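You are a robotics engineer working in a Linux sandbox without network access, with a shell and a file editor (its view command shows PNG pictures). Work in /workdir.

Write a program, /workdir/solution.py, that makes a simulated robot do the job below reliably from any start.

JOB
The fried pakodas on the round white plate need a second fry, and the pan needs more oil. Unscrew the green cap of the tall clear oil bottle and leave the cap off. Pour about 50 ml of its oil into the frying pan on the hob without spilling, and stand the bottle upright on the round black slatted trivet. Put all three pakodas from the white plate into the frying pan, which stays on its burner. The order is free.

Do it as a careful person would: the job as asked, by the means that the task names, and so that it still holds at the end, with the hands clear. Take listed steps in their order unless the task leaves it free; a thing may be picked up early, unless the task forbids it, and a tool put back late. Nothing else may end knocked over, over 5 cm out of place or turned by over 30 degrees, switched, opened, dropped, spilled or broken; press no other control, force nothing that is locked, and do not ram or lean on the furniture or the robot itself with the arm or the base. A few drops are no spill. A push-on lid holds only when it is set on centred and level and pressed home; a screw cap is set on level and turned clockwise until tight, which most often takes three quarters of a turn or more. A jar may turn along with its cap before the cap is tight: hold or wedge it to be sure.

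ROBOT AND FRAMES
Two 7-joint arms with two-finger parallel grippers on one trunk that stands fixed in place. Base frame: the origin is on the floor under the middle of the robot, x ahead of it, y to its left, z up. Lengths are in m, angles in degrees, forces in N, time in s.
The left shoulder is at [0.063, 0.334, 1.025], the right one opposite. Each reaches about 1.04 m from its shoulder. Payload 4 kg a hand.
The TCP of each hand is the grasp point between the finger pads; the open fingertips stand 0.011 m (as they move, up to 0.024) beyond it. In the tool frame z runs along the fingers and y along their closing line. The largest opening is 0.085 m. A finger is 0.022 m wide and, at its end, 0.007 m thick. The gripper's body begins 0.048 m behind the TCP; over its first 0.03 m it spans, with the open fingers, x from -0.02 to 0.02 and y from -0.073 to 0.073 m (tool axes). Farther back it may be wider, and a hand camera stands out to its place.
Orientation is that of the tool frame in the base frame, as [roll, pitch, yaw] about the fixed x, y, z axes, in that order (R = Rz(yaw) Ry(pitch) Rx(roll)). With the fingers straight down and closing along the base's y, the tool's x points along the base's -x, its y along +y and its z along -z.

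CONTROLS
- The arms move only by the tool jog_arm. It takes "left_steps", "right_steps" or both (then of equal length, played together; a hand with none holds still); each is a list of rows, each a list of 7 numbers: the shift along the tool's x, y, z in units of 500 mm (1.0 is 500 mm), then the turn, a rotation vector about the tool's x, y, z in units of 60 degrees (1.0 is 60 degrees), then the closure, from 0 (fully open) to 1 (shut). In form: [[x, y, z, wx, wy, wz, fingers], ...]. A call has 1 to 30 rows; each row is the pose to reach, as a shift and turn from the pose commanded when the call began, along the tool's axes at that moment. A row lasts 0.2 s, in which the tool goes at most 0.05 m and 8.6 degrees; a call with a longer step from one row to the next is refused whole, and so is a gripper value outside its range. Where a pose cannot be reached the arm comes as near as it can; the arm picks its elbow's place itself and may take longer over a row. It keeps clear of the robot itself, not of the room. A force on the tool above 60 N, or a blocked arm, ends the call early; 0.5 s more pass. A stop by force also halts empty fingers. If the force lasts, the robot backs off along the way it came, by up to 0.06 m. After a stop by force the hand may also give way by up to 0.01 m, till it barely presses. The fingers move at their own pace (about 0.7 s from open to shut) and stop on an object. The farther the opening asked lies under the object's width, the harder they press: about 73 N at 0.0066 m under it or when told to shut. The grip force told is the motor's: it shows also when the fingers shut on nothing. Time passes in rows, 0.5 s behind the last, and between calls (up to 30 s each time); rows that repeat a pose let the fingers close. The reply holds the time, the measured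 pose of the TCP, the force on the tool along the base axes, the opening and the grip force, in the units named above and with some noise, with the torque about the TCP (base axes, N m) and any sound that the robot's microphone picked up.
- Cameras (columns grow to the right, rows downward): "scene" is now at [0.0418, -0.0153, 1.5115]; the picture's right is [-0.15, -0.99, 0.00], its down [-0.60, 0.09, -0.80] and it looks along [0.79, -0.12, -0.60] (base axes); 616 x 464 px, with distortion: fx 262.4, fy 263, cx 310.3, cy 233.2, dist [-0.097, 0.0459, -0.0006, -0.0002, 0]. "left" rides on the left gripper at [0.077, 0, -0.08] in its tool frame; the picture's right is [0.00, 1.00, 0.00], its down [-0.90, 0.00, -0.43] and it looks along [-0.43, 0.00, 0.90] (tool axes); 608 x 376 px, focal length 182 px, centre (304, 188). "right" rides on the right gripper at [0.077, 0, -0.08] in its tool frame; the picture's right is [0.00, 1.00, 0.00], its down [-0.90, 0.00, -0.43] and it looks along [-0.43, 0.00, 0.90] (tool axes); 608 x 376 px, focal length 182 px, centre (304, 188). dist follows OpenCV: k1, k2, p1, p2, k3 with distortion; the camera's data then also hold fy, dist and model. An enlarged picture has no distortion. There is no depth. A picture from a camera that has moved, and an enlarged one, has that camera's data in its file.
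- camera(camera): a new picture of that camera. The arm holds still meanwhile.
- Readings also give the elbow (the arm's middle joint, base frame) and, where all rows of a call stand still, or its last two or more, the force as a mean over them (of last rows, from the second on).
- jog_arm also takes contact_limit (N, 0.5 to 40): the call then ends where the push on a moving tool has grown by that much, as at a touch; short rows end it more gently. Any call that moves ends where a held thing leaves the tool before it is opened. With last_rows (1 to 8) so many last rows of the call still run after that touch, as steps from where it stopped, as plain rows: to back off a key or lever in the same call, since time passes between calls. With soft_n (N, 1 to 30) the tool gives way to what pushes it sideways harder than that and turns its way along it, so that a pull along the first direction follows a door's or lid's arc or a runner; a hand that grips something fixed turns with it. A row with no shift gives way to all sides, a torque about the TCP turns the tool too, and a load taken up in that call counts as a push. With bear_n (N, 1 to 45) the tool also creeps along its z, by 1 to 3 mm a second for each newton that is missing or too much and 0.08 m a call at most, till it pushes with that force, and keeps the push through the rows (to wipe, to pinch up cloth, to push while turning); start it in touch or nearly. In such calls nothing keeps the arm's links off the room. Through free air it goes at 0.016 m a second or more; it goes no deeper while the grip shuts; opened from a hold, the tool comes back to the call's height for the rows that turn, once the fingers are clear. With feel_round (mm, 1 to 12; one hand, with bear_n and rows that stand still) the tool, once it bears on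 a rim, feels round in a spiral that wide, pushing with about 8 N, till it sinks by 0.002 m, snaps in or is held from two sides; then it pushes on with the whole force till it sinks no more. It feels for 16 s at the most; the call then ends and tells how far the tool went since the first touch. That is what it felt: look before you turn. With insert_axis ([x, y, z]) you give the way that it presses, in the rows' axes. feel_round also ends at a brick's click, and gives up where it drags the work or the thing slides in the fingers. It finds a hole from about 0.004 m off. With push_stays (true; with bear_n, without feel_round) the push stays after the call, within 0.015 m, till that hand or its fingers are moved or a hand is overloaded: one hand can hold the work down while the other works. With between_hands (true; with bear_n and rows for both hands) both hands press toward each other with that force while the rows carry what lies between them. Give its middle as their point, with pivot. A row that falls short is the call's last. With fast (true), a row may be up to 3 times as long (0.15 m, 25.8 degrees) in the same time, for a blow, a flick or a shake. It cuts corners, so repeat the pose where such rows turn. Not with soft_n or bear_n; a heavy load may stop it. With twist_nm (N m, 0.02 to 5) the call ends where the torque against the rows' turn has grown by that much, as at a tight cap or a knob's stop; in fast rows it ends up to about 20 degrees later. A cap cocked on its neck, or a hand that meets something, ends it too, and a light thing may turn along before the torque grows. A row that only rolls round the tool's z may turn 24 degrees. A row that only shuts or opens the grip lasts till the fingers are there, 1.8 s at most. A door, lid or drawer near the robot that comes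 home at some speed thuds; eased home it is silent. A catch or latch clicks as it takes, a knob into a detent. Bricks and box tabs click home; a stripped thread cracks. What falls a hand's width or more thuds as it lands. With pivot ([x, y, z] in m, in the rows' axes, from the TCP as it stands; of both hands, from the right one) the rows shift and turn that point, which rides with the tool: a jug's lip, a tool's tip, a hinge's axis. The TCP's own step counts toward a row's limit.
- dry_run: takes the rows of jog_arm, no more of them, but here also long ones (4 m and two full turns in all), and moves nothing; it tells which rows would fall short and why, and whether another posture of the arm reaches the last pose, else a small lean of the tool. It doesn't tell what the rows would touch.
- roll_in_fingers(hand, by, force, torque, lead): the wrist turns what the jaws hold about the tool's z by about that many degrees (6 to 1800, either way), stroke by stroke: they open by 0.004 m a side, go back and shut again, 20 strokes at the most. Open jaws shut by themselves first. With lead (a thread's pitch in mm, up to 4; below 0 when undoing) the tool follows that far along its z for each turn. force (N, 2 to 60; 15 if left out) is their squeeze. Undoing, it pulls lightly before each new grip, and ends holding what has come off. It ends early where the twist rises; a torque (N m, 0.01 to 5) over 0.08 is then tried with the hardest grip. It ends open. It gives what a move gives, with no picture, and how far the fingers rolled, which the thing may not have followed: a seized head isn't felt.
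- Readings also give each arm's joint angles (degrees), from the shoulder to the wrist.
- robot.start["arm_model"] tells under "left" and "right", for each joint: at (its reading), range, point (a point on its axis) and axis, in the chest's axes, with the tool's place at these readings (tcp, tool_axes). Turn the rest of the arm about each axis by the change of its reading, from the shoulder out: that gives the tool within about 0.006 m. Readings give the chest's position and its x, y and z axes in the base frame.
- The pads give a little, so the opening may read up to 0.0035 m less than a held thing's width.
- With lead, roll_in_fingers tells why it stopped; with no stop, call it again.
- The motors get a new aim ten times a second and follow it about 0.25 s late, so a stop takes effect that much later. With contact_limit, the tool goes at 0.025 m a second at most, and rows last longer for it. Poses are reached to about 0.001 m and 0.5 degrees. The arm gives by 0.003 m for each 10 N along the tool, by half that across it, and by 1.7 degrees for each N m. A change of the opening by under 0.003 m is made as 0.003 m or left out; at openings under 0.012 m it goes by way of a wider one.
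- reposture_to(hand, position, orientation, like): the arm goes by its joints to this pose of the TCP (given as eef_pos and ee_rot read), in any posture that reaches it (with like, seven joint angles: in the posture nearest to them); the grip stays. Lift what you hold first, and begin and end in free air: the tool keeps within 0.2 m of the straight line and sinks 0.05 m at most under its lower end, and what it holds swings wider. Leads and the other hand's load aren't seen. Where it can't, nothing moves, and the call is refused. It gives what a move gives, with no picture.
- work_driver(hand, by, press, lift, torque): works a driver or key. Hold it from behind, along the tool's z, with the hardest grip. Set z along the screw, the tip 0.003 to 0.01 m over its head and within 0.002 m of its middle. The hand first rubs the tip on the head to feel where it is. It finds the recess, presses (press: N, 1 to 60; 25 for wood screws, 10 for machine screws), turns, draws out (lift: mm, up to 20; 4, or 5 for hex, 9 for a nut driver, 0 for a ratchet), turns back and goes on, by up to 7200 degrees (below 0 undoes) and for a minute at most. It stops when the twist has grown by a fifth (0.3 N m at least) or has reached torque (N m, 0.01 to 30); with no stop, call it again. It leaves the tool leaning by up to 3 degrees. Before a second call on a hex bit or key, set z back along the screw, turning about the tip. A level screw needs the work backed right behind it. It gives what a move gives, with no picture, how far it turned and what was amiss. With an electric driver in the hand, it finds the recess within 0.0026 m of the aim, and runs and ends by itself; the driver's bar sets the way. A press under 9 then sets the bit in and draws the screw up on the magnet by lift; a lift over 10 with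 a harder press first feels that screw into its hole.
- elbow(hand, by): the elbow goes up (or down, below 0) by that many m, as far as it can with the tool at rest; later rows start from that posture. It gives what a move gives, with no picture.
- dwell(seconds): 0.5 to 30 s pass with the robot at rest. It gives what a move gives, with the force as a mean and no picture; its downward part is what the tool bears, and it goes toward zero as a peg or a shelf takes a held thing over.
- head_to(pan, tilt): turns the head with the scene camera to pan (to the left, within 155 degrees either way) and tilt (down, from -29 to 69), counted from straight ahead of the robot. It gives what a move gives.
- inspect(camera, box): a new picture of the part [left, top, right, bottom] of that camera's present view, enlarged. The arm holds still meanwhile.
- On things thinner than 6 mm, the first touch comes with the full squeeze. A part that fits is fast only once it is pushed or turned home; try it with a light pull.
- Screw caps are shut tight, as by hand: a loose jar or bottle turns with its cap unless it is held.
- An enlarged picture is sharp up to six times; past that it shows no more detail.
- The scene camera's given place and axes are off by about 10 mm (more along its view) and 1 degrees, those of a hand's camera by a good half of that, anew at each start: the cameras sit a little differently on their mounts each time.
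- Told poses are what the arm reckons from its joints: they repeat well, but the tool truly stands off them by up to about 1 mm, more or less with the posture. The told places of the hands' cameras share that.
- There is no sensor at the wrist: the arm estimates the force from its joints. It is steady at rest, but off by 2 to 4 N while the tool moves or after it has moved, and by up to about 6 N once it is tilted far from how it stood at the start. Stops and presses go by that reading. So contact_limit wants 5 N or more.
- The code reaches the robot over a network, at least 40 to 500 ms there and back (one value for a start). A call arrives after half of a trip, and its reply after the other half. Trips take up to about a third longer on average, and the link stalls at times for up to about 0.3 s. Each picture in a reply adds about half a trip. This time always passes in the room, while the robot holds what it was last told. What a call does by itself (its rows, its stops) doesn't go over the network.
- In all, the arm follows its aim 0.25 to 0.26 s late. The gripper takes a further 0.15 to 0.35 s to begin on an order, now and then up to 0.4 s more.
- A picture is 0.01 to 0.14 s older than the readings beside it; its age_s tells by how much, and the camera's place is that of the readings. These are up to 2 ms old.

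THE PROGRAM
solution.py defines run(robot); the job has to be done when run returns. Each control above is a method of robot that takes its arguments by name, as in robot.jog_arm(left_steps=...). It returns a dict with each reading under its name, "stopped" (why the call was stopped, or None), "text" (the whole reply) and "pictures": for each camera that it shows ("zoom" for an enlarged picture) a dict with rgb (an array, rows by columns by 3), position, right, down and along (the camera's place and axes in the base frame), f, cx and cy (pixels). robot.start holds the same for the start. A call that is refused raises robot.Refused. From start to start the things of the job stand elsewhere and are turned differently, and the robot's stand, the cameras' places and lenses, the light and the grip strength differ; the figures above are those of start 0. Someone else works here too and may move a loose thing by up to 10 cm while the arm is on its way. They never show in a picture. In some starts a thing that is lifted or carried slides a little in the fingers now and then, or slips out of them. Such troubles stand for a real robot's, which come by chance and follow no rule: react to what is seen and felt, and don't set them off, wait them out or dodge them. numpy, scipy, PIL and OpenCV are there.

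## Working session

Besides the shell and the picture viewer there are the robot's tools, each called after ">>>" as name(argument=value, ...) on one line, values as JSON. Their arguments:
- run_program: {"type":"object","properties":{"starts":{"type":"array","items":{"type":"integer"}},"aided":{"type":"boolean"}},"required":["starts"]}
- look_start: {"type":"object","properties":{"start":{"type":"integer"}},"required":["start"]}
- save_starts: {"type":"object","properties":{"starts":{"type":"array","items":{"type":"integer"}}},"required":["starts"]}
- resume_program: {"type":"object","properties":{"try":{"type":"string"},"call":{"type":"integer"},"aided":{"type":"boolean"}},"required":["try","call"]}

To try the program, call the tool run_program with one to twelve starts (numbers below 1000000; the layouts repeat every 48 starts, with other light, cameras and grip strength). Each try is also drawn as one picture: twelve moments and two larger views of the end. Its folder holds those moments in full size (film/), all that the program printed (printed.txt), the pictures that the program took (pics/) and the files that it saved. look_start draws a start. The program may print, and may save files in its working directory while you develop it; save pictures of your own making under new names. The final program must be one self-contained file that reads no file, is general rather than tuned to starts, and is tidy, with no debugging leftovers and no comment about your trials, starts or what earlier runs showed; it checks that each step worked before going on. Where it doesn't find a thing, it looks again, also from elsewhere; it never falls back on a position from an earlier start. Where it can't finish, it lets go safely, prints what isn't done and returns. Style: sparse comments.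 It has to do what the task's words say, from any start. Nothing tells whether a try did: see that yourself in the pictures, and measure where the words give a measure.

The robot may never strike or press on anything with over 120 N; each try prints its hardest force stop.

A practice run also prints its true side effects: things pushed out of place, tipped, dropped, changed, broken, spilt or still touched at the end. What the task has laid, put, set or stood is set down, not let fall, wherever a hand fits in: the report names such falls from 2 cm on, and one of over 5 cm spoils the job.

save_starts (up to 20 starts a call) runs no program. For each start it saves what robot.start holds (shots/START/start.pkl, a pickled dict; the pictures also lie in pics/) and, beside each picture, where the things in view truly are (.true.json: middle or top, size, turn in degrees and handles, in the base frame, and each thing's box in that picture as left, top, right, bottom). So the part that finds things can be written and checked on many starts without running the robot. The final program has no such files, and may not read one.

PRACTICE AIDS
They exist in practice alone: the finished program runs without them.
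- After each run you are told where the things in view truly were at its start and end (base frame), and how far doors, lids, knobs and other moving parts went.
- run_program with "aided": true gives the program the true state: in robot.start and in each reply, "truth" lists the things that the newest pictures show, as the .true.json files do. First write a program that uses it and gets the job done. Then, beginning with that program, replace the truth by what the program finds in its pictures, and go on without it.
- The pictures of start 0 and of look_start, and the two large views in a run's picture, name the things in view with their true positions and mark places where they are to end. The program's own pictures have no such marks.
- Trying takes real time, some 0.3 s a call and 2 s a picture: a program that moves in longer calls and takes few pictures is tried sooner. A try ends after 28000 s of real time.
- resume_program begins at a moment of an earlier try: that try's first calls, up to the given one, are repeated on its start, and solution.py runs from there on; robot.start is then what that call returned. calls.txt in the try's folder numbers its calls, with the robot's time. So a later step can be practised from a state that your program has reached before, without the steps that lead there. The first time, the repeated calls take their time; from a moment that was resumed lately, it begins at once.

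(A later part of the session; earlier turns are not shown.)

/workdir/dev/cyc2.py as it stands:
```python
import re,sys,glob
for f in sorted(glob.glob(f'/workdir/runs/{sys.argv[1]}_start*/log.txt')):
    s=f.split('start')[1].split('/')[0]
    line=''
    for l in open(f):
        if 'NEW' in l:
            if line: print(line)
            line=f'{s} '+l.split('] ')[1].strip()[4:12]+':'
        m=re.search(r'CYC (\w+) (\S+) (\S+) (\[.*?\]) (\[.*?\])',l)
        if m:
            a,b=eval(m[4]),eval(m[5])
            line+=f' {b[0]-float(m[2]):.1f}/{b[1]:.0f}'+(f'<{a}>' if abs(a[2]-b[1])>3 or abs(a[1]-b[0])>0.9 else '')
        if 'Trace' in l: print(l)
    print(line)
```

```bash
cd /workdir/dev; python3 cyc2.py 027 | cut -c1-420; echo; python3 cyc2.py 026 | cut -c1-320; head -30 ../runs/027_start15/log.txt; ls ../runs/027_start15 ../runs/027_start15/pics | head -30
```

```text
10 0 0.0222: 3.3/18 3.0/19 3.0/16 3.0/19 3.0/16 3.3/19 3.0/13 3.0/14 3.0/15 3.3/20 3.0/14 3.0/14 2.6/15 3.0/14
10 1 0.0226: 3.7/23 3.7/20 3.7/20 3.7/19 3.7/24 3.7/20 3.3/19 3.7/20 3.7/20 3.7/20 3.7/19 3.7/20
10 2 0.0226: 3.3/18 3.3/16 2.9/18 2.9/15 2.9/15 3.3/15 3.3/14 2.9/14 3.3/15 2.9/14 3.3/14 3.3/14 2.9/14
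100 0 0.0222: 3.3/21 3.3/21 3.3/21 3.3/21 3.3/20 3.3/21 3.3/21 3.3/21 3.3/22 3.3/20 3.3/21 3.3/21 3.3/22 3.3/21
100 1 0.0226: 3.8/20 3.4/21 3.8/21 3.4/16 3.4/21 3.4/21 3.4/21 3.4/21 3.4/16 3.8/21 3.4/20 4.2/22
100 2 0.0226: 3.4/19 3.4/20 3.4/17 3.4/16 3.4/15 3.4/20 3.4/16 2.9/20 3.4/17 3.4/16 3.4/15 3.4/16 3.4/16
101 0 0.0222: 3.3/19 3.3/19 3.0/21 3.7/26 3.0/20 3.0/16 3.0/16 3.0/21 3.0/16 3.0/16 3.0/19<[1.3, 25.2, 21.9]> 3.0/16 3.0/21 3.0/17
101 1 0.0226: 3.7/20 2.9/20 3.3/21 3.3/21 2.9/16 2.6/15 2.2/15 2.6/14 2.2/13 2.6/13 2.2/13 2.9/17
101 2 0.0226: 3.3/21 3.3/20 2.6/14 2.6/14 2.6/12 2.6/12 2.9/12 2.9/12 2.9/11 2.9/12 2.9/11 2.9/12 2.9/12
102 0 0.0222: 4.2/19 3.8/19 3.8/20 3.8/20 3.8/20 3.8/16 3.8/20 3.8/16 3.8/20 3.8/16 3.4/20 4.2/21 3.4/18 3.8/19<[1.3, 26.0, 16.1]> 3.8/15 3.4/20
102 1 0.0226: 4.2/19 3.4/19 3.8/16 4.6/21 3.8/16 3.8/16 3.8/15 3.8/19 3.4/15 3.8/15 3.8/14 3.8/15 3.8/19
102 2 0.0226: 3.4/16 3.8/15 3.4/17 3.4/15 3.4/15 3.4/14 3.4/14 3.0/13 3.8/16 3.4/14 3.4/14 3.4/15 3.4/14 3.4/15
103 0 0.0222: 2.6/18 2.6/18 2.6/19 2.6/19 2.6/18 3.1/20 2.6/13 2.6/13 2.6/16 2.6/15 2.2/18 2.6/15 2.6/15 2.2/18 2.6/15
103 1 0.0226: 2.9/20 2.9/18 2.9/18 2.9/18 2.7/18 3.4/16 2.9/16 2.9/18 2.9/18 2.9/18 2.7/18 2.9/20 2.9/19 2.9/18
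103 2 0.0226: 2.7/15<[2.0, 25.3, 19.7]> 2.7/15 2.7/14 2.7/18 2.2/11 2.2/16 -0.3/0<[1.2, 24.4, 24.6]>
15 0 0.0222: -0.2/1<[2.2, 20.0, 38.4]> -0.6/0 -0.6/0 -0.2/0 -0.2/0 -0.2/0 -0.2/0 -0.2/0 -0.2/0 -0.2/0 -0.2/0 -0.2/0 -0.2/0 -0.2/0
15 1 0.0226: 0.2/0<[1.8, 23.6, 43.2]> 0.2/0 0.2/0 0.2/0 0.2/0 0.2/0 0.2/0 0.6/2 -0.2/0 -0.2/0 -0.2/0 -0.2/0
15 2 0.0226: 2.6/14 2.6/18 2.2/17<[2.3, 25.2, 11.2]> 2.6/15 2.6/13<[1.4, 24.8, 21.8]> 2.2/15 2.6/16 2.6/14<[1.5, 24.8, 18.7]> 2.6/17 2.6/16 2.6/13
21 0 0.0222: 2.6/14 2.3/20 2.3/20 2.3/19 2.3/16 2.3/19 2.6/11 2.3/18 2.6/12 2.3/15 2.3/16 2.3/15 1.9/11 1.9/9 0.2/0<[1.4, 22.8, 51.1]>
21 1 0.0226: 2.9/21 3.2/22 3.2/22 3.2/22 3.2/22 3.2/22 3.2/23 3.2/22 2.9/17 3.2/23 3.2/22 2.9/17 3.2/22 2.9/17
21 2 0.0226: 2.9/21 2.9/22 2.9/18 2.9/22 2.6/22 9.0/0<[2.4, 24.5, 5.8]> -0.2/0
3 0 0.0222: 3.0/19 3.4/17 3.0/17 3.4/16 3.4/16 3.0/17 3.4/16 3.4/16 3.4/16 3.4/17 3.4/16 3.4/17 3.4/15 3.4/17 3.4/16 3.4/17
3 1 0.0226: 4.2/23 3.8/18 3.4/21 4.2/19 3.8/22 4.2/18 3.8/22 3.8/18 4.2/17 3.8/22 3.8/19 4.2/17 3.8/21 3.8/17
3 2 0.0226: 3.8/16 3.4/20 3.4/17 3.4/16 3.4/16 3.4/16 3.4/16 3.4/16 3.4/16 3.4/16 3.4/16 3.4/16 3.4/17
63 0 0.0222: 0.2/0<[2.2, 19.6, 39.4]> 0.2/0 0.2/0 0.2/0 0.2/0 0.2/0 0.2/0 0.2/0 0.2/0 0.2/0 0.2/0 0.2/0 0.6/0<[1.2, 20.4, 2.9]> -0.2/0 -0.2/0
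63 1 0.0226: 2.6/12<[1.4, 24.8, 22.9]> 2.2/15 1.8/10<[1.3, 24.8, 27.6]> 2.2/0<[1.3, 24.8, 15.4]> 0.6/0
63 2 0.0226: 3.0/22 2.6/16 2.6/16 2.6/13 2.2/12 -0.6/0<[2.1, 20.0, 0.0]>
69 0 0.0222: 3.8/23 3.0/25 3.4/18 3.8/22 3.4/20 3.4/21 3.4/22 3.4/22 3.4/22 3.4/21 3.4/22 3.4/17 3.4/21 3.4/22 3.4/22 3.4/22
69 1 0.0226: 3.8/20 3.8/21 3.8/22 3.8/22 3.4/21 3.4/22 3.8/17 3.4/24 2.6/12
69 2 0.0226: 3.4/20 3.4/20 3.4/17 3.4/17 3.4/16 3.4/15 3.4/15 3.4/16 3.4/14 3.4/17 3.4/15 3.4/16 3.4/16 3.4/16 3.4/16 3.4/16 3.4/16 3.4/16 3.4/17 3.0/21 3.4/16

15 0 0.0234: 2.6/13 2.2/16 2.2/14 2.2/17 2.2/14 2.2/16 1.4/11<[2.7, 26.0, 10.0]> 1.4/10 1.4/8 1.4/8 0.2/1<[1.7, 22.0, 48.7]>
15 1 0.0232: 2.8/16 2.4/17<[2.3, 26.0, 11.0]> 1.2/4
15 2 0.0234: 2.6/14 2.6/15 1.8/9<[1.4, 25.6, 20.5]> 0.6/0<[1.6, 22.8, 49.8]>
18 0 0.0222: 3.8/19 3.8/19 3.8/18 3.4/18 3.8/19 3.4/19 3.4/18 3.4/18 3.4/19 3.4/18 3.4/19 3.4/19 3.4/19 3.8/18 3.4/18 3.4/19 3.4/18 3.8/18 3.4/19 3.8/19 3.4/18
18 1 0.0244: 3.5/13 3.2/12 3.2/13 3.2/13 3.2/15 3.2/14 3.2/13 3.2/14 3.5/14 3.5/13 3.2/13 3.2/14 3.2/14 3.2/14 3.2/14 3.5/13 3.5/13 3.5/13 3.5/13 3.5/13 3.2/14
18 2 0.0222: 3.8/18 3.4/18 3.8/19 3.4/19 3.8/18 3.4/19 3.4/19 3.4/19 3.4/18 3.4/18 3.4/19 3.4/18 3.4/19 3.4/18 3.4/19 3.4/19 3.4/19 3.4/18 3.4/18
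21 0 0.0234: 2.4/17 -0.3/48<[1.2, 25.2, 28.9]> -0.3/0
21 1 0.0232: -0.1/0<[1.4, 22.1, 56.9]> -0.1/0 -0.1/0 -0.1/0 -0.1/0 -0.1/0 -0.1/0 -0.1/0 -0.1/0 -0.1/0 0.3/0 -0.1/0 0.3/0 0.3/0 -0.1/0 0.3/0 0.3/0 0.3/0 0.3/0 0.3/0 0.3/0 0.3/0 0.3/0 0.3/0 0.3/0 0.3/0 0.3/0 0.3/0 0.3/0 0.3/0 0.3/0 0.3/0 0.3/0 0.3/0 0.3/0 0.3/0 0.3/0 0.3/0
21 2 0.0234: 0.1/1 0.1/0 0.1/0 0.1/0 0.1/0 0.1/0 -1.3/0 0.1/0 0.1/0 0.1/0 0.1/0 0.1/0 0.1/0 0.1/0 0.1/0 0.1/0 0.7/0 1.1/0<[1.3, 22.4, 5.4]> 0.1/0
24 0 0.0222: 3.7/19 3.3/18 3.3/18 3.3/19 3.3/18 3.3/18 3.3/19 3.3/19 3.3/18 3.3/19 3.3/18 3.3/19 3.3/18 3.3/18 3.3/19 3.3/18 3.3/19 3.3/18 3.3/18 3.3/18
24 1 0.0244: 3.2/14 3.2/14 3.2/12 3.2/14 3.2/14 3.2/12 3.2/15 3.2/14 3.2/14 3.2/14 3.2/12 3.2/13 3.2/14 3.2/14 3.2/14 3.2/12 3.2/13 3.2/15 3.2/13 3.2/14
24 2 0.0222: 4.0/18 3.3/18 3.7/18 3.3/18 3.7/18 3.7/18 3.7/18 3.7/18 3.7/19 3.3/19 3.7/18 3.3/19 3.7/19 3.7/19 3.7/18 3.3/19 3.7/18 3.3/18 3.7/19
33 0 0.0234: 2.5/17 2.5/15 2.5/15 2.5/15 2.5/14 2.5/16 2.5/15 2.5/17 2.5/11 2.5/14 2.3/16 2.5/12 2.5/13 2.5/16 2.5/11 2.5/14 2.3/16 2.5/11 2.5/13 2.5/15 2.3/16
33 1 0.0232: 3.3/22 3.5/18 3.5/16 3.5/21 3.5/17 3.5/16 3.5/15 3.5/15 3.5/20 3.5/16 3.5/16 3.5/21 3.5/17 3.5/21 3.5/17 3.5/15 3.5/16
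33 2 0.0234: 3.1/14 3.1/15 3.3/15 3.1/15 3.1/15 3.1/15 3.1/16 3.1/15 3.1/15 3.1/15 3.1/15 3.1/15 3.3/16 3.1/15 3.1/15 3.1/14 3.1/16 3.1/15 3.1/15
36 0 0.0222: 3.4/20 3.4/20 3.1/17 3.1/17 3.1/17 3.1/17 3.1/18 3.1/17 3.1/17 3.1/17 3.1/17 3.1/17 3.1/17 3.1/17 3.1/17 3.1/17 3.1/17
36 1 0.0244: 3.2/18 3.2/18 3.2/17 3.2/17 3.2/17 3.2/13 3.2/16 3.2/12 3.2/12 3.2/17 3.2/17 3.2/17 3.2/13 3.2/17 3.2/18 3.2/17
36 2 0.0222: 3.1/19 3.4/15 3.4/17 3.1/14 3.4/17 3.4/14 3.1/13 3.1/17 3.1/14 3.1/17 3.1/14 3.1/13 3.1/16 3.1/13 3.1/13 3.1/12
5 0 0.0222: 3.4/21 3.4/23 3.4/24 3.4/24 3.4/24 3.4/24 3.4/23 3.4/23 3.4/23 3.4/23 3.4/23 3.4/24 3.4/23 3.4/24 3.4/24 3.4/23 3.4/23 3.4/23 3.4/23 3.4/24
5 1 0.0244: 2.7/17 3.2/15 3.2/13 3.2/12 2.7/12 2.7/14 3.2/14 3.2/13 3.2/13 3.2/13 2.7/17 3.2/14 3.2/13 2.7/12 3.2/14 2.7/13 2.7/14 3.2/13 3.2/14 3.2/13 2.7/11 2.7/13
5 2 0.0222: 3.4/22 3.8/18 3.4/21 3.4/18 3.4/18 3.4/18 3.4/18 3.4/18 3.4/19 3.4/18 3.4/18 3.4/22 3.4/18 3.0/17 3.4/18 3.4/18 3.4/18 3.4/18 3.4/18
6 0 0.0234: 3.4/15 3.4/13 3.4/13 3.4/12 3.4/13 3.4/13 3.4/12 3.4/13 3.4/12 3.4/13 3.4/12 3.4/13 3.4/12 3.4/13 3.4/12 3.4/12 3.4/13 3.4/13
6 1 0.0232: 4.4/18 4.1/17 4.1/18 4.1/18 4.1/18 4.1/17 3.6/13 3.6/18 3.6/18 3.6/14 3.6/16 3.6/15 3.6/18 3.6/18 3.6/18
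6 2 0.0234: 3.4/11 3.4/12 3.1/13 3.4/13 3.4/13 3.1/12 3.1/12 3.4/12 3.1/12 3.1/12 3.1/12 3.1/13 3.4/13 3.1/13 3.4/13 3.4/12
[3 7.5] NEW 0 0.0222
[7 13.6] CYC A 22.2 37.2 [2.2, 20.0, 38.4] [22.0, 0.6] 38 [0] [0] dz 0
[11 19.2] CYC A 22.2 37.6 [1.6, 22.0, 0.1] [21.6, 0.3] 38 [0] [0] dz 0
[16 25.2] CYC A 22.2 37.6 [1.7, 21.6, 0.0] [21.6, 0.1] 38 [0] [0] dz 0
[20 30.7] CYC A 22.2 38.0 [1.5, 22.0, 0.1] [22.0, 0.1] 38 [0] [0] dz 0
[25 36.8] CYC A 22.2 38.0 [1.4, 22.0, 0.5] [22.0, 0.5] 38 [0] [0] dz 0
[29 42.4] CYC A 22.2 38.0 [1.5, 22.0, 0.0] [22.0, 0.0] 38 [0] [0] dz 0
[34 48.1] CYC A 22.2 38.0 [1.5, 22.0, 0.0] [22.0, 0.1] 38 [0] [0] dz 0
[38 53.9] CYC A 22.2 38.0 [1.7, 22.0, 0.2] [22.0, 0.3] 38 [0] [0] dz 0
[43 59.8] CYC A 22.2 38.0 [1.5, 22.0, 0.1] [22.0, 0.0] 38 [0] [0] dz 0
[47 65.3] CYC A 22.2 38.0 [1.4, 22.0, 0.1] [22.0, 0.1] 38 [0] [0] dz 0
[52 71.2] CYC A 22.2 38.0 [1.5, 22.0, 0.0] [22.0, 0.0] 38 [0] [0] dz 0
[56 76.9] CYC A 22.2 38.0 [1.6, 22.0, 0.3] [22.0, 0.0] 38 [0] [0] dz 0
[61 82.7] CYC A 22.2 38.0 [1.5, 22.0, 0.1] [22.0, 0.0] 38 [0] [0] dz 0
[65 88.0] CYC A 22.2 38.0 [1.5, 22.0, 0.1] [22.0, 0.0] 38 [0] [0] dz 0
[68 92.6] NEW 1 0.0226
[72 98.5] CYC A 22.599999999999998 38.0 [1.8, 23.6, 43.2] [22.8, 0.5] 38 [0] [0] dz 0
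[76 104.1] CYC A 22.599999999999998 37.6 [1.5, 22.8, 0.5] [22.8, 0.3] 38 [0] [0] dz 0
[81 110.3] CYC A 22.599999999999998 37.6 [1.6, 22.8, 0.5] [22.8, 0.3] 38 [0] [0] dz 0
[85 115.6] CYC A 22.599999999999998 37.6 [1.4, 22.8, 0.1] [22.8, 0.0] 38 [0] [0] dz 0
[90 121.5] CYC A 22.599999999999998 37.6 [1.5, 22.8, 0.4] [22.8, 0.0] 38 [0] [0] dz 0
[94 126.8] CYC A 22.599999999999998 38.0 [1.5, 22.8, 0.1] [22.8, 0.0] 38 [0] [0] dz 0
[99 132.8] CYC A 22.599999999999998 38.0 [1.4, 22.8, 0.5] [22.8, 0.4] 38 [0] [0] dz 0
[103 138.0] CYC A 22.599999999999998 38.0 [1.3, 23.2, 1.4] [23.2, 1.6] 38 [0] [0] dz 0
[107 143.8]    ! jog_arm stopped in row 1 (left hand): the held thing left the tool; the commanded pose is now the measured one {}
[108 145.1] CYC A 22.599999999999998 38.0 [2.1, 22.4, 0.1] [22.4, 0.5] 38 [0] [0] dz 0
[112 150.5] CYC A 22.599999999999998 38.4 [1.5, 22.4, 0.0] [22.4, 0.0] 38 [0] [0] dz 0
[117 156.2] CYC A 22.599999999999998 38.4 [1.4, 22.4, 0.1] [22.4, 0.0] 38 [0] [0] dz 0
[121 161.7] CYC A 22.599999999999998 38.4 [1.6, 22.4, 0.7] [22.4, 0.0] 38 [0] [0] dz 0
[124 167.4] NEW 2 0.0226
../runs/027_start15:
calls.txt
film
film.png
log.txt
pics
printed.txt
solution.py

../runs/027_start15/pics:
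000_left.json
000_left.png
000_right.json
000_right.png
000_scene.json
000_scene.png
005_left.json
005_left.png
016_left.json
016_left.png
027_left.json
027_left.png
038_left.json
038_left.png
049_left.json
049_left.png
060_left.json
060_left.png
071_left.json
071_left.png
```

```bash
cd /workdir/dev; cat e13.py | head -120; ls ../runs | sed 's/_start.*//' | uniq -c
```

```text
def order(arm, w, kind):
    c = lambda w: float(1 - w / OPEN)
    w0 = arm.width
    arm.asked = w
    t = arm.link.now['t']
    opt = {}
    wig = lambda n: [(-0.6 if i % 2 == 0 else 0.0) / 500 for i in range(n)]
    steps = [[0.0] * 6 + [c(w)]] * 4
    if kind == 'A': steps = steps[:1]
    if kind == 'soft': opt = dict(soft_n=30)
    if kind == 'lim': opt = dict(contact_limit=30)
    if kind == 'bear': opt = dict(bear_n=2)
    if kind == 'back1': steps = [[0, 0, z, 0, 0, 0, c(w - 0.0033 * (i < 1))] for i, z in enumerate(wig(10))]
    if kind == 'back2': steps = [[0, 0, z, 0, 0, 0, c(w - 0.0033 * (i < 2))] for i, z in enumerate(wig(10))]
    if kind == 'ramp': steps = [[0, 0, z, 0, 0, 0, c(w0 + (w - w0) * min(1, (i + 1) / 12))] for i, z in enumerate(wig(18))]
    if kind == 'T': steps = [[0, 0, -0.6 / 500, 0, 0, 0, c(w)]]
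    r = arm.link.robot.jog_arm(**{arm.hand + '_steps': steps}, **opt)
    arm.link.now = r
    return [round(r['t'] - t, 1), round(arm.width * 1000, 1), arm.squeeze] + ([r['stopped'][:60]] if r['stopped'] else [])

def rest(arm):
    r = arm.link.call('dwell', seconds=0.5)
    return [round(arm.width * 1000, 1), arm.squeeze]

def run(robot):
    job = Job(robot); _JOB.append(job)
    rng = np.random.default_rng(list(__import__('os').urandom(4)))
    b = job.link.truth['sunflower oil bottle'][0]['centre']
    near = lambda L: any(apart(b, p + (0,)) < 0.004 for p in L)
    role = 'mix'
    if near([(0.507, -0.346)]): role = 'cap'
    if near([(0.449, -0.299)]): role = 'trace'
    if near([(0.346, -0.367)]): role = 'right'
    if near([(0.525, -0.524), (0.456, -0.384), (0.355, -0.407)]): role = 'roll'
    log('ROLE', role)
    END = 380
    if role == 'cap':
        arm = job.right
        arm.go(RIGHT_POST, tool_axes(arm.yaw_to(RIGHT_POST), 90))
        R = tool_axes(arm.yaw_to(np.array(b)), 90)
        arm.move(at_height(b, CAP_GRIP + 0.04), R); arm.settle(at_height(b, CAP_GRIP + 0.04), R)
        arm.feel_to(at_height(b, CAP_GRIP), R); arm.settle(at_height(b, CAP_GRIP), R)
        log('NEW', 36)
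        while job.link.now['t'] < END:
            c = order(arm, 0.043, 'A')
            w = round(float(rng.uniform(0.0325, 0.0352)), 4)
            kind = str(rng.choice(['A', 'B']))
            log('CYC', kind, round(w * 1000, 1), 43, order(arm, w, kind), rest(arm), 43, c, c, 'dz 0')
        return
    if role == 'right':
        job.left.go(np.array([0.3, 0.6, 1.2]), tool_axes(45, 90))
        job.right.calibrate(RIGHT_POST, 25)
        job.left = job.right
        job.right.move(np.array([0.45, 0.1, 1.15]), tool_axes(job.right.yaw_to(np.array([0.45, 0.1, 1.15])), 90))
        job.plate = job.search('plate', find_plate, [job.right.look()])
    else:
        job.plate = job.search('plate', find_plate, job.left.calibrate(LEFT_POST, -35))
    arm = job.left
    done = []
    def pinch(width):
        done.append(arm.pos)
        home, R = arm.pos, arm.axes
        log('NEW', round(width * 1000, 1))
        if role == 'roll':
            for i in range(14):
                if job.link.now['t'] > END: break
                t = job.link.now['t']
                force, lead = float(rng.choice([3, 6])), [-0.1, -2][i % 2]
                r = job.link.call('roll_in_fingers', hand='left', by=-6, force=force, lead=lead)
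                log('ROLL', force, lead, round(r['t'] - t, 1), arm.width, arm.squeeze, (arm.pos - home) * 1000, r['text'][:200].replace('\n', ' ') if i < 2 else str(r['stopped'])[:60], rest(arm))
                if arm.squeeze > 1:
                    arm.asked = arm.width - 0.0005
                    arm.move(home, R); log('  kept', arm.width, arm.squeeze, rest(arm))
                order(arm, 0.036, 'A'); arm.move(home, R)
            return False
        w0, misses = 0.0285, 0
        for i in range(200):
            if job.link.now['t'] > END: break
            kind = str(rng.choice(['B', 'high', 'soft', 'lim', 'back1', 'back2', 'ramp'])) if role == 'mix' else 'T' if role == 'trace' else 'B'
            w = round(w0 - float(rng.uniform(0.0012, 0.002) if 'back' in kind else rng.uniform(0.002, 0.003)), 4)
            if kind == 'high': arm.move(home + 0.004 * UP, R)
            wide = arm.width
            a = order(arm, w, kind)
            if role == 'trace':
                n = job.link.count
                for _ in range(12): job.link.picture('left')
                log('PICS', i, n)
            b = rest(arm)
            c = order(arm, w0 + 0.007, 'A')
            log('CYC', kind, round(w * 1000, 1), round(wide * 1000, 1), a, b, round(arm.asked * 1000), c, c, 'dz %.1f' % ((arm.pos - home)[2] * 1000))
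            if np.linalg.norm(arm.pos - home) > 0.0006: arm.move(home, R)
            if b[0] / 1000 > w + 0.0035: continue
            if b[1] < 1.5: w0 -= 0.002; misses += 1
            else: w0 = 0.5 * w0 + 0.5 * (b[0] + 0.14 * b[1]) / 1000; misses = 0
            if misses > 3 or w0 < 0.016 or (role == 'trace' and i > 30): break
        if role == 'trace': job.link.now['t'] = 999
        return False
    job.pinch = pinch
    for _ in range(6):
        if job.link.now['t'] > END - 50 or (role == 'trace' and done): break
        lumps = job.pakodas_on_plate()
        fresh = [p for p in lumps if all(apart(p, d) > 0.02 for d in done)] or lumps
        if not fresh: break
        job.pan = max(fresh, key=lambda p: p[0])
        job.pick_pakoda(lumps)
      1 002
      1 005
      1 006
      1 007
      1 008
      1 009
      1 010
      1 011
      1 012
      4 013
      1 014
      1 015
      1 016
     12 017
     12 018
      8 019
      9 020
     12 021
     11 022
     12 023
     12 024
      8 025
      8 026
     10 027
```

```bash
cd /workdir/dev; cat e14.py; cat e12.py; head -c 2500 ../runs/027_start15/calls.txt
```

```text
def order(arm, w, kind):
    c = lambda w: float(1 - w / OPEN)
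    t = arm.link.now['t']
    wig = lambda n: [(-0.6 if i % 2 == 0 else 0.0) / 500 for i in range(n)]
    if kind == 'A':
        steps = [[0.0] * 6 + [c(w)]]
    else:
        back, rows = {'K1': (1.4, 1), 'K2': (0.3, 1), 'K3': (3.3, 1), 'K5': (3.3, 2), 'K8': (2.3, 1)}[kind]
        steps = [[0, 0, z, 0, 0, 0, c(w + back / 1000 * (i >= rows))] for i, z in enumerate(wig(4))]
    arm.asked = (1 - steps[-1][-1]) * OPEN
    r = arm.link.robot.jog_arm(**{arm.hand + '_steps': steps})
    arm.link.now = r
    return [round(r['t'] - t, 1), round(arm.width * 1000, 1), arm.squeeze] + ([r['stopped'][:60]] if r['stopped'] else [])

def rest(arm):
    r = arm.link.call('dwell', seconds=0.5)
    return [round(arm.width * 1000, 1), arm.squeeze]

def run(robot):
    job = Job(robot); _JOB.append(job)
    rng = np.random.default_rng(list(__import__('os').urandom(4)))
    b = job.link.truth['sunflower oil bottle'][0]['centre']
    spots = [(0.449, -0.299), (0.415, -0.327), (0.549, -0.44), (0.647, -0.511), (0.416, -0.265), (0.435, -0.448), (0.525, -0.524), (0.346, -0.367), (0.456, -0.384), (0.355, -0.407), (0.564, -0.453), (0.507, -0.346)]
    kind = 'K1 K3 K5 K8 K2 K3 K1 K5 K8 K2 K3 K1'.split()[int(np.argmin([apart(b, p + (0,)) for p in spots]))]
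    END = 270
    job.plate = job.search('plate', find_plate, job.left.calibrate(LEFT_POST, -35))
    arm = job.left
    done = []
    def pinch(width):
        done.append(arm.pos)
        home, R = arm.pos, arm.axes
        log('NEW', round(width * 1000, 1))
        misses = 0
        for i in range(22):
            if job.link.now['t'] > END: break
            w = round(0.0252 + float(rng.uniform(-0.0004, 0.0004)), 4)
            wide = arm.width
            a = order(arm, w, kind)
            b = rest(arm)
            c = order(arm, 0.036, 'A')
            log('CYC', kind, round(w * 1000, 1), round(wide * 1000, 1), a, b, round(arm.asked * 1000), c, c, 'dz %.1f' % ((arm.pos - home)[2] * 1000))
            if np.linalg.norm(arm.pos - home) > 0.0006: arm.move(home, R)
            misses = misses + 1 if b[1] < 2 else 0
            if misses > 4 or (b[0] < 26.2 and b[1] < 2): break
        return False
    job.pinch = pinch
    for _ in range(5):
        if job.link.now['t'] > END - 35: break
        lumps = job.pakodas_on_plate()
        fresh = [p for p in lumps if all(apart(p, d) > 0.02 for d in done)]
        if not fresh: break
        job.pan = max(fresh, key=lambda p: p[0] - 0.3 * p[1])
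        job.pick_pakoda(lumps)


def order(arm, w, kind):
    arm.asked = w
    t = arm.link.now['t']
    c = float(1 - w / OPEN)
    if kind == 'A': steps = [[0.0] * 6 + [c]]
    if kind == 'B': steps = [[0.0] * 6 + [c]] * 3
    if kind == 'C': steps = [[0, 0, z / 500, 0, 0, 0, c] for z in (-1.2, -1.8, -1.2, -0.6, 0)]
    r = arm.link.robot.jog_arm(**{arm.hand + '_steps': steps})
    arm.link.now = r
    return [round(r['t'] - t, 1), round(arm.width * 1000, 1), arm.squeeze] + ([r['stopped'][:60]] if r['stopped'] else [])

def rest(arm):
    r = arm.link.call('dwell', seconds=0.5)
    return [round(arm.width * 1000, 1), arm.squeeze]

def run(robot):
    job = Job(robot); _JOB.append(job)
    rng = np.random.default_rng(list(__import__('os').urandom(4)))
    arm = job.left
    job.plate = job.search('plate', find_plate, arm.calibrate(LEFT_POST, -35))
    job.pan = np.array([0.85, 0, PAN_RIM])
    done = []
    def pinch(width):
        done.append(arm.pos)
        home, R = arm.pos, arm.axes
        log('NEW', round(width * 1000, 1))
        for i in range(200):
            if job.link.now['t'] > 400: break
            kind = str(rng.choice(['A', 'B', 'C']))
            w = round(float(rng.choice([0.0250, 0.0262, 0.0272]) + rng.uniform(-0.0003, 0.0003)), 4)
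            wide = arm.width
            a = order(arm, w, kind); b = rest(arm)
            c = order(arm, float(rng.choice([0.033, 0.038])), 'A'); d = rest(arm)
            log('CYC', kind, round(w * 1000, 1), round(wide * 1000, 1), a, b, round(arm.asked * 1000), c, d, 'dz %.1f' % ((arm.pos - home)[2] * 1000))
            if np.linalg.norm(arm.pos - home) > 0.0006: arm.move(home, R)
            if w < 0.0256 and b[1] < 2.5: break
        return False
    job.pinch = pinch
    for _ in range(5):
        if job.link.now['t'] > 350: break
        lumps = job.pakodas_on_plate()
        fresh = [p for p in lumps if all(apart(p, d) > 0.02 for d in done)]
        if not fresh: break
        first = fresh[int(rng.integers(len(fresh)))]
        job.pan = first
        job.pick_pakoda(lumps)
1 4.5 s reposture_to
2 6.4 s jog_arm
3 7.5 s jog_arm
4 7.9 s camera
5 10.1 s jog_arm
6 12.3 s jog_arm
7 13.6 s dwell
8 15.1 s jog_arm
9 16.3 s jog_arm
10 17.9 s jog_arm
11 19.2 s dwell
12 20.7 s jog_arm
13 21.0 s camera
14 22.2 s jog_arm
15 23.9 s jog_arm
16 25.2 s dwell
17 26.9 s jog_arm
18 27.9 s jog_arm
19 29.4 s jog_arm
20 30.7 s dwell
21 32.2 s jog_arm
22 32.5 s camera
23 34.0 s jog_arm
24 35.4 s jog_arm
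25 36.8 s dwell
26 38.2 s jog_arm
27 39.5 s jog_arm
28 41.0 s jog_arm
29 42.4 s dwell
30 43.8 s jog_arm
31 44.1 s camera
32 45.3 s jog_arm
33 46.8 s jog_arm
34 48.1 s dwell
35 49.7 s jog_arm
36 50.9 s jog_arm
37 52.6 s jog_arm
38 53.9 s dwell
39 55.4 s jog_arm
40 55.8 s camera
41 57.0 s jog_arm
42 58.5 s jog_arm
43 59.8 s dwell
44 61.2 s jog_arm
45 62.5 s jog_arm
46 63.9 s jog_arm
47 65.3 s dwell
48 66.7 s jog_arm
49 67.0 s camera
50 68.3 s jog_arm
51 69.8 s jog_arm
52 71.2 s dwell
53 72.6 s jog_arm
54 73.9 s jog_arm
55 75.5 s jog_arm
56 76.9 s dwell
57 78.4 s jog_arm
58 78.7 s camera
59 79.9 s jog_arm
60 81.4 s jog_arm
61 82.7 s dwell
62 84.2 s jog_arm
63 85.2 s jog_arm
64 86.7 s jog_arm
65 88.0 s dwell
66 89.5 s jog_arm
67 91.2 s jog_arm
68 92.6 s jog_arm
69 93.0 s camera
70 95.3 s jog_arm
71 97.1 s jog_arm
72 98.5 s dwell
73 100.1 s jog_arm
74 101.3 s jog_arm
75 102.8 s jog_arm
76 104.1 s dwell
77 105.5 s jog_arm
78 105.9 s camera
79 107.3 s jog_arm
80 108.9 s jog_arm
81 110.3 s dwell
82 111.8 s jog_arm
83 112.8 s jog_arm
84 114.2 s jog_arm
85 115.6 s dwell
86 117.1 s jog_arm
87 117.5 s camera
88 118.7 s jog_arm
89 120.2 s jog_arm
90 121.5 s dwell
91 123.0 s jog_arm
92 124.0 s jog_arm
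93 125.5 s jog_arm
94 126.8 s dwell
95 128.3 s jog_arm
96 128.7 s camera
97 130.1 s jog_arm
98 131.5 s jog_arm
99 132.8 s dwell
100 134.1 s jog_arm
101 135.3 s jog_arm
102 136.6 s jog_arm
103 138.0 s dwell
104 139.4 s jog_arm
105 139.7 s camera
106 141.7 s jog_arm
107 143.8 s jog_arm
108 145.1 s dwell
109 146.6 s jog_arm
110 147.6 s jog_arm
111 149.1 s jog_arm
112 150.5 s dwell
113 151.9 s jog_arm
114 152.3 s camera
115 153.5 s jog_arm
116 154.9 s jog_arm
117 156.2 s dwell
118 157.7 s jog_arm
119 158.8 s jog_arm
120 160.4 s jog_arm
121 161.7 s dwell
122 163.2 s jog_arm
123 164.4 s jog_arm
124 167.4 s jog_arm
125 167.8 s camera
126 170.0 s jog_arm
127 172.1 s jog_arm
128 173.5 s dwell
129 174.7 s jog_arm
130 176.0 s jog_arm
131 177.7 s jog_arm
132 179.0 s dwell
133 180.5 s jog_arm
134 180.8 s camera
135 182.0 s jog_arm
136 184.3 s jog_arm
137 185.6 s dwell
138 187.1 s 
```

```bash
cd /workdir/dev; cat cyc.py; python3 cyc.py 023 | cut -c1-700
```

```text
import re,glob,sys
import numpy as np
from collections import defaultdict
B=sys.argv[1]
allr=[]
for f in sorted(glob.glob(f'/workdir/runs/{B}_start*/log.txt')):
    s=f.split('start')[1].split('/')[0]; seq=[]; seqs=[]
    for l in open(f):
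        if ' NEW ' in l: seq=[]; seqs.append((l.split()[-1],seq))
        m=re.search(r'CYC (\w+) (\S+) (\S+) (\[.*?\]) (\[.*?\]) (\d+) (\[.*?\]) (\[.*?\]) dz (\S+)',l)
        if m: seq.append(dict(k=m[1],w=float(m[2]),wide=float(m[3]),a=eval(m[4]),b=eval(m[5]),o=int(m[6]),c=eval(m[7]),d=eval(m[8]),dz=float(m[9]),s=s))
    allr+= [(s,w,q) for w,q in seqs]
if __name__=='__main__':
    for s,w,q in allr:
        print(f'{s:>2} w{w} n{len(q)}:',' '.join(f"{r['k']}{r['w']}<{r['wide']:.0f}>{r['b'][0]}/{r['b'][1]}"+('S' if len(r['a'])>3 else '')+(f"(t{r['a'][0]})" if r['a'][0]>2.6 else '') for r in q[-7:]))
 1 w29.8 n3: K125.1<38>28.1/10.1 K125.3<36>26.5/0.0 K125.6<36>25.5/0.1
 1 w33.5 n4: K125.4<42>27.3/4.5 K125.4<36>27.3/5.4 K124.8<36>26.5/0.4 K124.8<36>24.7/0.9
 1 w30.9 n22: K125.0<36>27.3/5.7 K125.1<36>27.3/5.6 K125.0<36>27.3/6.2 K124.8<36>27.3/5.2 K124.9<36>26.8/6.1 K124.9<36>26.8/5.9 K125.2<36>27.3/5.5
10 w29.1 n20: K225.4<36>26.6/6.6 K225.1<36>26.6/6.5 K225.1<36>26.6/6.7 K225.3<36>27.4/7.1 K225.1<36>26.6/6.8 K225.0<36>27.4/6.8 K225.6<36>25.9/0.0S
10 w32.4 n1: K225.6<41>25.5/0.2S
10 w30.7 n1: K225.1<39>24.8/0.1S
15 w30.1 n5: K324.8<38>28.4/0.2 K324.9<36>29.2/1.1 K325.0<36>28.8/0.4 K325.3<36>28.8/0.1 K324.9<36>28.0/0.1
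15 w33.3 n5: K324.9<41>28.8/0.6 K325.5<36>28.8/0.4 K325.3<36>29.2/0.7 K325.0<36>28.8/0.4 K325.0<36>28.8/0.0
15 w31.2 n5: K325.4<39>28.8/0.8 K324.9<37>28.8/0.1 K325.3<36>29.2/0.1 K325.0<36>28.4/0.1 K324.9<36>28.8/0.1
18 w29.7 n11: K125.5<36>27.2/7.3 K125.0<36>27.2/7.2 K125.1<36>26.8/12.9 K125.3<36>27.6/9.5 K125.2<36>27.2/8.0 K124.9<36>26.4/0.2 K125.5<36>25.6/0.1
18 w33.1 n2: K125.1<41>27.2/0.1 K125.1<36>25.3/0.1
18 w30.8 n9: K125.6<36>26.8/6.7 K125.0<36>26.8/6.9 K125.5<36>26.8/6.4 K124.8<36>26.8/6.2 K125.4<36>26.8/6.0 K125.6<36>27.6/0.9 K124.9<36>24.3/0.1
21 w29.9 n5: K525.4<38>29.9/0.4 K525.3<36>29.6/0.1 K525.0<36>28.6/0.0 K524.9<36>28.6/0.1 K525.4<36>28.6/0.0
21 w32.9 n5: K525.0<41>28.9/1.0 K524.9<36>28.9/0.0 K525.5<36>28.9/0.3 K525.1<36>28.9/0.1 K525.2<36>28.9/0.4
21 w31.3 n5: K525.1<39>28.6/0.1 K525.5<36>29.2/0.0 K524.9<36>28.9/0.0 K525.0<36>28.9/0.1 K524.9<36>28.9/0.0
24 w30.3 n14: K825.4<36>27.6/14.3 K825.1<36>28.0/9.8 K824.8<36>27.3/0.0 K825.3<36>28.0/0.1 K825.2<36>28.0/0.0 K825.4<36>28.0/0.1 K825.0<36>28.0/0.1
24 w33.8 n15: K824.9<36>27.3/6.6 K825.0<36>26.9/6.7 K825.5<36>28.7/0.1 K824.9<36>27.6/0.0 K825.2<36>27.6/0.1 K824.9<36>27.6/0.0 K825.2<36>27.6/0.1
24 w33.5 n11: K824.9<36>26.9/13.9 K825.1<36>27.3/5.9 K825.5<36>27.3/6.3 K824.9<36>26.9/9.9 K825.3<36>28.0/0.6 K825.1<36>26.2/4.9 K824.8<36>26.2/5.8
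 3 w29.7 n13: K324.9<36>28.8/1.8 K324.9<36>28.4/11.9 K325.5<36>28.8/0.0 K325.2<36>28.1/0.0 K324.9<36>28.1/0.2 K325.4<36>28.8/0.0 K325.0<36>28.8/0.0
 3 w33.5 n5: K325.3<41>29.1/0.1 K325.0<36>29.1/0.3 K325.0<36>29.1/0.2 K325.3<36>29.1/0.3 K325.4<36>29.1/0.3
 3 w31.4 n5: K325.2<40>28.8/0.1 K324.9<36>28.8/0.0 K325.5<36>29.6/0.1 K324.9<36>28.8/0.1 K325.2<36>28.8/0.1
33 w30.7 n16: K225.5<36>27.3/8.0S K225.4<36>27.3/8.1 K225.4<36>27.3/7.4 K225.4<36>27.3/7.7 K225.3<36>27.3/7.7 K225.5<36>27.3/7.9 K225.0<36>25.7/0.3S
33 w34.7 n6: K225.5<43>26.7/10.8 K225.1<36>26.7/13.2 K225.4<36>27.3/5.7 K225.4<36>27.3/6.8 K224.8<36>25.9/7.6S K225.0<36>24.8/0.5S
33 w32.8 n5: K225.1<41>26.7/7.0 K225.2<36>26.7/7.4 K225.3<36>26.7/7.0 K225.4<36>26.7/8.0 K224.8<36>25.1/0.3S
36 w30.5 n7: K325.5<38>28.9/2.5(t2.7) K325.5<36>38.4/2.2 K325.5<36>29.3/0.9 K325.2<36>28.9/0.1(t2.7) K324.9<36>28.9/0.7 K325.1<36>27.9/0.2 K325.3<36>29.3/0.0
36 w33.8 n5: K325.0<42>28.3/0.6(t3.0) K325.3<36>29.6/0.1 K325.4<36>29.6/0.2 K325.0<36>28.9/0.4 K325.1<36>29.3/0.1
36 w30.8 n5: K325.4<39>29.3/0.1 K325.3<36>29.3/0.0(t2.7) K324.9<36>29.3/0.0 K325.1<36>29.3/0.2 K325.4<36>29.3/0.0
43 w29.4 n4: K125.2<38>27.9/9.1 K125.2<36>27.3/0.1 K125.4<36>26.4/0.9 K125.4<36>25.5/0.5
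43 w33.1 n20: K125.4<36>27.3/6.2 K125.3<36>27.3/6.4 K124.9<36>26.7/9.0 K125.4<36>27.3/7.2 K125.1<36>27.3/6.7 K125.0<36>26.4/3.6 K124.9<36>24.9/0.0
43 w32.5 n12: K124.8<36>26.7/8.4 K125.5<36>27.3/6.9 K124.8<36>27.3/6.6 K125.2<36>27.3/6.3 K125.2<36>27.3/6.8 K124.9<36>27.3/5.6 K125.4<36>27.3/5.7
 5 w31.0 n5: K525.4<39>29.3/0.6 K525.0<36>28.1/0.0 K525.1<36>28.1/0.1 K525.2<36>28.3/0.0 K525.4<36>28.3/0.1
 5 w33.9 n5: K525.0<42>29.3/0.2 K525.4<36>29.3/0.2 K524.9<36>28.8/0.0 K524.9<36>29.3/0.2 K525.1<36>29.3/0.6
 5 w32.8 n5: K525.4<41>29.3/0.0 K525.3<36>29.3/0.1 K525.0<36>28.8/0.1 K525.6<36>29.5/0.2(t2.7) K525.1<36>28.3/0.1
 6 w30.4 n12: K825.1<36>28.1/11.2 K825.4<36>28.1/8.6 K825.3<36>27.3/0.1 K825.3<36>28.3/0.0 K825.4<36>28.3/0.1 K825.1<36>28.3/0.2 K825.0<36>25.5/0.2
 6 w34.2 n20: K825.1<36>27.3/6.5 K825.4<36>26.8/4.1 K825.1<36>28.1/0.1 K825.1<36>28.1/0.1 K824.9<36>28.1/0.2 K825.5<36>29.1/0.1(t2.9) K825.5<36>28.9/0.1
```

```bash
cd /workdir/runs; grep -l 'ROLE roll' 022_*/log.txt; for f in $(grep -l 'ROLE roll' 022_*/log.txt); do grep -E 'ROLL|kept|NEW' $f | cut -c1-150 | head -24; echo; done
```

```text
022_start18/log.txt
022_start24/log.txt
022_start33/log.txt
[22 42.4] NEW 29.7
[24 48.6] ROLL 6.0 -0.1 5.1 0.0199 0.1 [-0.8  0.5  1.6] t: 47.5 left_eef_pos: [0.5497, 0.1817, 0.9004] left_ee_rot: [180.0, -0.1, -75.0] left_wrist_fo
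[27 57.8] ROLL 3.0 -2 6.0 0.0192 0.1 [-1.5 -0.2  1.6] t: 56.7 left_eef_pos: [0.549, 0.181, 0.9004] left_ee_rot: [-180.0, -0.1, -75.0] left_wrist_force
[30 66.1] ROLL 3.0 -0.1 5.2 0.0192 0.2 [0.  0.3 1.5] None [19.2, 0.0]
[33 74.4] ROLL 6.0 -2 5.2 0.0192 0.0 [-0.1 -0.5  1.4] None [19.2, 0.1]
[36 82.6] ROLL 3.0 -0.1 5.2 0.0192 0.1 [-0.6 -0.5  1.4] None [19.2, 0.0]
[39 91.3] ROLL 3.0 -2 5.1 0.0192 0.1 [-0.6 -0.2  1.8] None [19.2, 0.0]
[42 99.4] ROLL 6.0 -0.1 5.2 0.0192 0.1 [-0.8  0.   1.4] None [19.2, 0.1]
[45 107.7] ROLL 6.0 -2 5.2 0.0192 0.1 [ 0.1 -0.2  1.5] None [19.2, 0.0]
[48 115.9] ROLL 3.0 -0.1 5.1 0.0192 0.1 [-0.3 -0.5  1.6] None [19.2, 0.1]
[51 124.2] ROLL 3.0 -2 5.1 0.0192 0.1 [-1.2  0.   1.5] None [19.2, 0.0]
[54 132.5] ROLL 6.0 -0.1 5.1 0.0192 0.1 [-0.4  0.2  1.5] None [19.2, 0.2]
[57 141.0] ROLL 3.0 -2 5.2 0.0192 0.1 [ 0.5 -0.2  1.5] None [19.2, 0.1]
[60 149.2] ROLL 3.0 -0.1 5.2 0.0192 0.0 [-1.9  0.1  1.5] None [19.2, 0.0]
[63 157.7] ROLL 3.0 -2 5.1 0.0192 0.1 [-0.3 -0.4  1.4] None [19.2, 0.0]
[79 186.3] NEW 33.3
[81 192.5] ROLL 3.0 -0.1 5.1 0.0188 0.1 [ 0.  -0.3  0.2] t: 191.4 left_eef_pos: [0.4868, 0.1412, 0.9006] left_ee_rot: [-180.0, 0.0, -94.8] left_wrist_
[84 200.8] ROLL 6.0 -2 5.2 0.0188 0.0 [-0.1 -0.6  0.2] t: 199.8 left_eef_pos: [0.4867, 0.1409, 0.9006] left_ee_rot: [180.0, 0.0, -94.6] left_wrist_for
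[87 208.9] ROLL 6.0 -0.1 5.2 0.0188 0.0 [0.  0.2 0. ] None [18.8, 0.0]
[90 217.6] ROLL 3.0 -2 5.4 0.0188 0.1 [0.3 0.4 0.2] None [18.8, 0.1]
[93 225.9] ROLL 6.0 -0.1 5.1 0.0188 0.0 [ 0.  -0.3  0.1] None [18.8, 0.0]
[96 234.0] ROLL 3.0 -2 5.2 0.0188 0.0 [ 0.3  0.1 -0.2] None [18.8, 0.1]
[99 242.5] ROLL 3.0 -0.1 5.2 0.0188 0.0 [-0.2 -0.2  0.5] None [18.8, 0.0]
[102 250.9] ROLL 3.0 -2 5.1 0.0188 0.0 [0.2 0.3 0.1] None [18.8, 0.2]

[22 43.2] NEW 30.4
[24 49.5] ROLL 3.0 -0.1 5.3 0.0192 0.1 [0.1 1.1 0.5] t: 48.5 left_eef_pos: [0.6008, 0.2313, 0.9015] left_ee_rot: [-179.9, 0.2, -73.0] left_wrist_force
[27 58.1] ROLL 3.0 -2 5.5 0.0192 0.1 [-0.2 -0.6 -0.7] t: 57.0 left_eef_pos: [0.6005, 0.2296, 0.9003] left_ee_rot: [180.0, 0.2, -72.8] left_wrist_force
[30 66.5] ROLL 6.0 -0.1 5.2 0.0192 0.0 [-0.1  0.5  0.3] None [19.2, 0.0]
[33 74.8] ROLL 3.0 -2 5.2 0.0192 0.0 [ 0.3 -0.4 -0.3] None [19.2, 0.2]
[36 83.2] ROLL 6.0 -0.1 5.2 0.0192 0.1 [-0.3 -0.1  0.6] None [19.2, 0.0]
[39 91.4] ROLL 6.0 -2 5.2 0.0192 0.1 [ 0.4  0.3 -0.7] None [19.2, 0.0]
[42 100.1] ROLL 3.0 -0.1 5.2 0.0192 0.1 [ 0.1  0.  -0.1] None [19.2, 0.1]
[45 108.3] ROLL 3.0 -2 5.1 0.0192 0.1 [ 0.3 -0.4  0.7] None [19.2, 0.0]
[48 117.0] ROLL 6.0 -0.1 5.2 0.0192 0.1 [-0.7  0.4 -0.3] None [19.2, 0.1]
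[51 125.4] ROLL 3.0 -2 5.2 0.0189 0.0 [ 0.5 -0.5 -0.2] None [18.9, 0.1]
[54 133.6] ROLL 3.0 -0.1 5.2 0.0189 0.2 [-0.4  0.5  0.1] None [18.9, 0.0]
[57 142.1] ROLL 6.0 -2 5.2 0.0192 0.1 [ 0.2 -0.4  0.9] None [19.2, 0.1]
[60 150.5] ROLL 3.0 -0.1 5.2 0.0192 0.2 [-0.1  0.2 -0.2] None [19.2, 0.1]
[63 158.8] ROLL 3.0 -2 5.2 0.0192 0.0 [-0.2 -0.5 -0.3] None [19.2, 0.0]
[90 208.5] NEW 33.8
[92 214.8] ROLL 6.0 -0.1 5.2 0.0189 0.0 [-0.4  0.3 -0.3] t: 213.7 left_eef_pos: [0.5616, 0.2052, 0.9004] left_ee_rot: [179.9, 0.0, -72.1] left_wrist_f
[95 223.2] ROLL 6.0 -2 5.2 0.0189 0.1 [ 0.2 -0.2 -0.1] t: 222.1 left_eef_pos: [0.5622, 0.2047, 0.9006] left_ee_rot: [179.9, 0.0, -72.2] left_wrist_for
[98 231.4] ROLL 6.0 -0.1 5.1 0.0189 0.0 [ 0.3  0.2 -0.1] None [18.9, 0.0]
[101 240.1] ROLL 3.0 -2 5.2 0.0189 0.0 [-0.1  0.2  0.4] None [18.9, 0.0]
[104 248.7] ROLL 3.0 -0.1 5.2 0.0189 0.2 [ 0.3 -0.1  0.4] None [18.9, 0.0]
[107 256.9] ROLL 6.0 -2 5.1 0.0189 0.1 [-0.4  0.3  0.3] None [18.9, 0.0]
[110 265.2] ROLL 3.0 -0.1 5.2 0.0189 0.0 [ 0.7 -0.4  0.1] None [18.9, 0.1]
[113 273.6] ROLL 3.0 -2 5.2 0.0189 0.0 [-0.2  0.3  0.7] None [18.9, 0.1]

[22 46.4] NEW 30.7
[24 52.9] ROLL 6.0 -0.1 5.3 0.0189 0.0 [ 0.  -0.1 -0.1] t: 51.7 left_eef_pos: [0.4987, 0.2806, 0.9004] left_ee_rot: [179.9, 0.0, -65.0] left_wrist_for
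[27 61.6] ROLL 3.0 -2 5.3 0.0189 0.0 [-0.1  0.1 -0.2] t: 60.4 left_eef_pos: [0.4986, 0.2808, 0.9003] left_ee_rot: [179.8, -0.1, -64.8] left_wrist_forc
[30 70.8] ROLL 3.0 -0.1 5.3 0.0189 0.0 [-0.2  0.3 -0.4] None [18.9, 0.2]
[33 79.7] ROLL 3.0 -2 5.3 0.0189 0.0 [ 0.1 -0.4  0.1] None [18.9, 0.1]
[36 88.6] ROLL 6.0 -0.1 5.3 0.0189 0.1 [ 0.  -0.3  0.2] None [18.9, 0.0]
[39 97.7] ROLL 6.0 -2 5.6 0.0189 0.0 [0.3 0.9 0.1] None [18.9, 0.1]
[42 106.6] ROLL 6.0 -0.1 5.3 0.0189 0.1 [-0.3 -0.7  0.6] None [18.9, 0.0]
[45 115.5] ROLL 3.0 -2 5.3 0.0189 0.1 [ 0.3  0.3 -0.4] None [18.9, 0.0]
[48 124.3] ROLL 3.0 -0.1 5.4 0.0189 0.1 [ 0.  -0.3 -0.3] None [18.9, 0.1]
[51 133.4] ROLL 6.0 -2 5.3 0.0189 0.2 [-0.2 -0.2  0.2] None [18.9, 0.1]
[54 142.5] ROLL 6.0 -0.1 5.3 0.0189 0.1 [0.4 0.4 0.3] None [18.9, 0.1]
[57 151.3] ROLL 3.0 -2 5.3 0.0189 0.0 [ 0.2 -0.4  0. ] None [18.9, 0.0]
[60 160.3] ROLL 3.0 -0.1 5.6 0.0189 0.0 [-0.2  0.3 -0.2] None [18.9, 0.0]
[63 169.2] ROLL 3.0 -2 5.3 0.0192 0.0 [ 0.4 -0.2  0. ] None [19.2, 0.0]
[79 200.1] NEW 34.9
[81 206.6] ROLL 3.0 -0.1 5.3 0.0189 0.1 [ 0.   0.1 -0.3] t: 205.4 left_eef_pos: [0.4342, 0.2403, 0.9023] left_ee_rot: [179.9, 0.0, -92.3] left_wrist_f
[84 215.5] ROLL 3.0 -2 5.3 0.0189 0.0 [-0.1 -0.1 -0.1] t: 214.3 left_eef_pos: [0.4341, 0.2401, 0.9025] left_ee_rot: [179.9, 0.0, -92.2] left_wrist_for
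[87 224.3] ROLL 6.0 -0.1 5.4 0.0189 0.0 [-0.1  0.1  0. ] None [18.9, 0.1]
[90 233.0] ROLL 3.0 -2 5.3 0.0189 0.0 [-0.2 -0.4  0.1] None [18.9, 0.0]
[93 242.3] ROLL 3.0 -0.1 5.3 0.0189 0.0 [0.1 0.7 0.5] None [18.9, 0.0]
[96 251.1] ROLL 3.0 -2 5.2 0.0189 0.1 [ 0.4 -0.4 -0.3] None [18.9, 0.1]
[99 260.2] ROLL 6.0 -0.1 5.3 0.0189 0.0 [0.5 0.1 0.5] None [18.9, 0.1]
[102 269.1] ROLL 3.0 -2 5.3 0.0192 0.0 [-1.2 -0.5 -0.2] None [19.2, 0.2]
```

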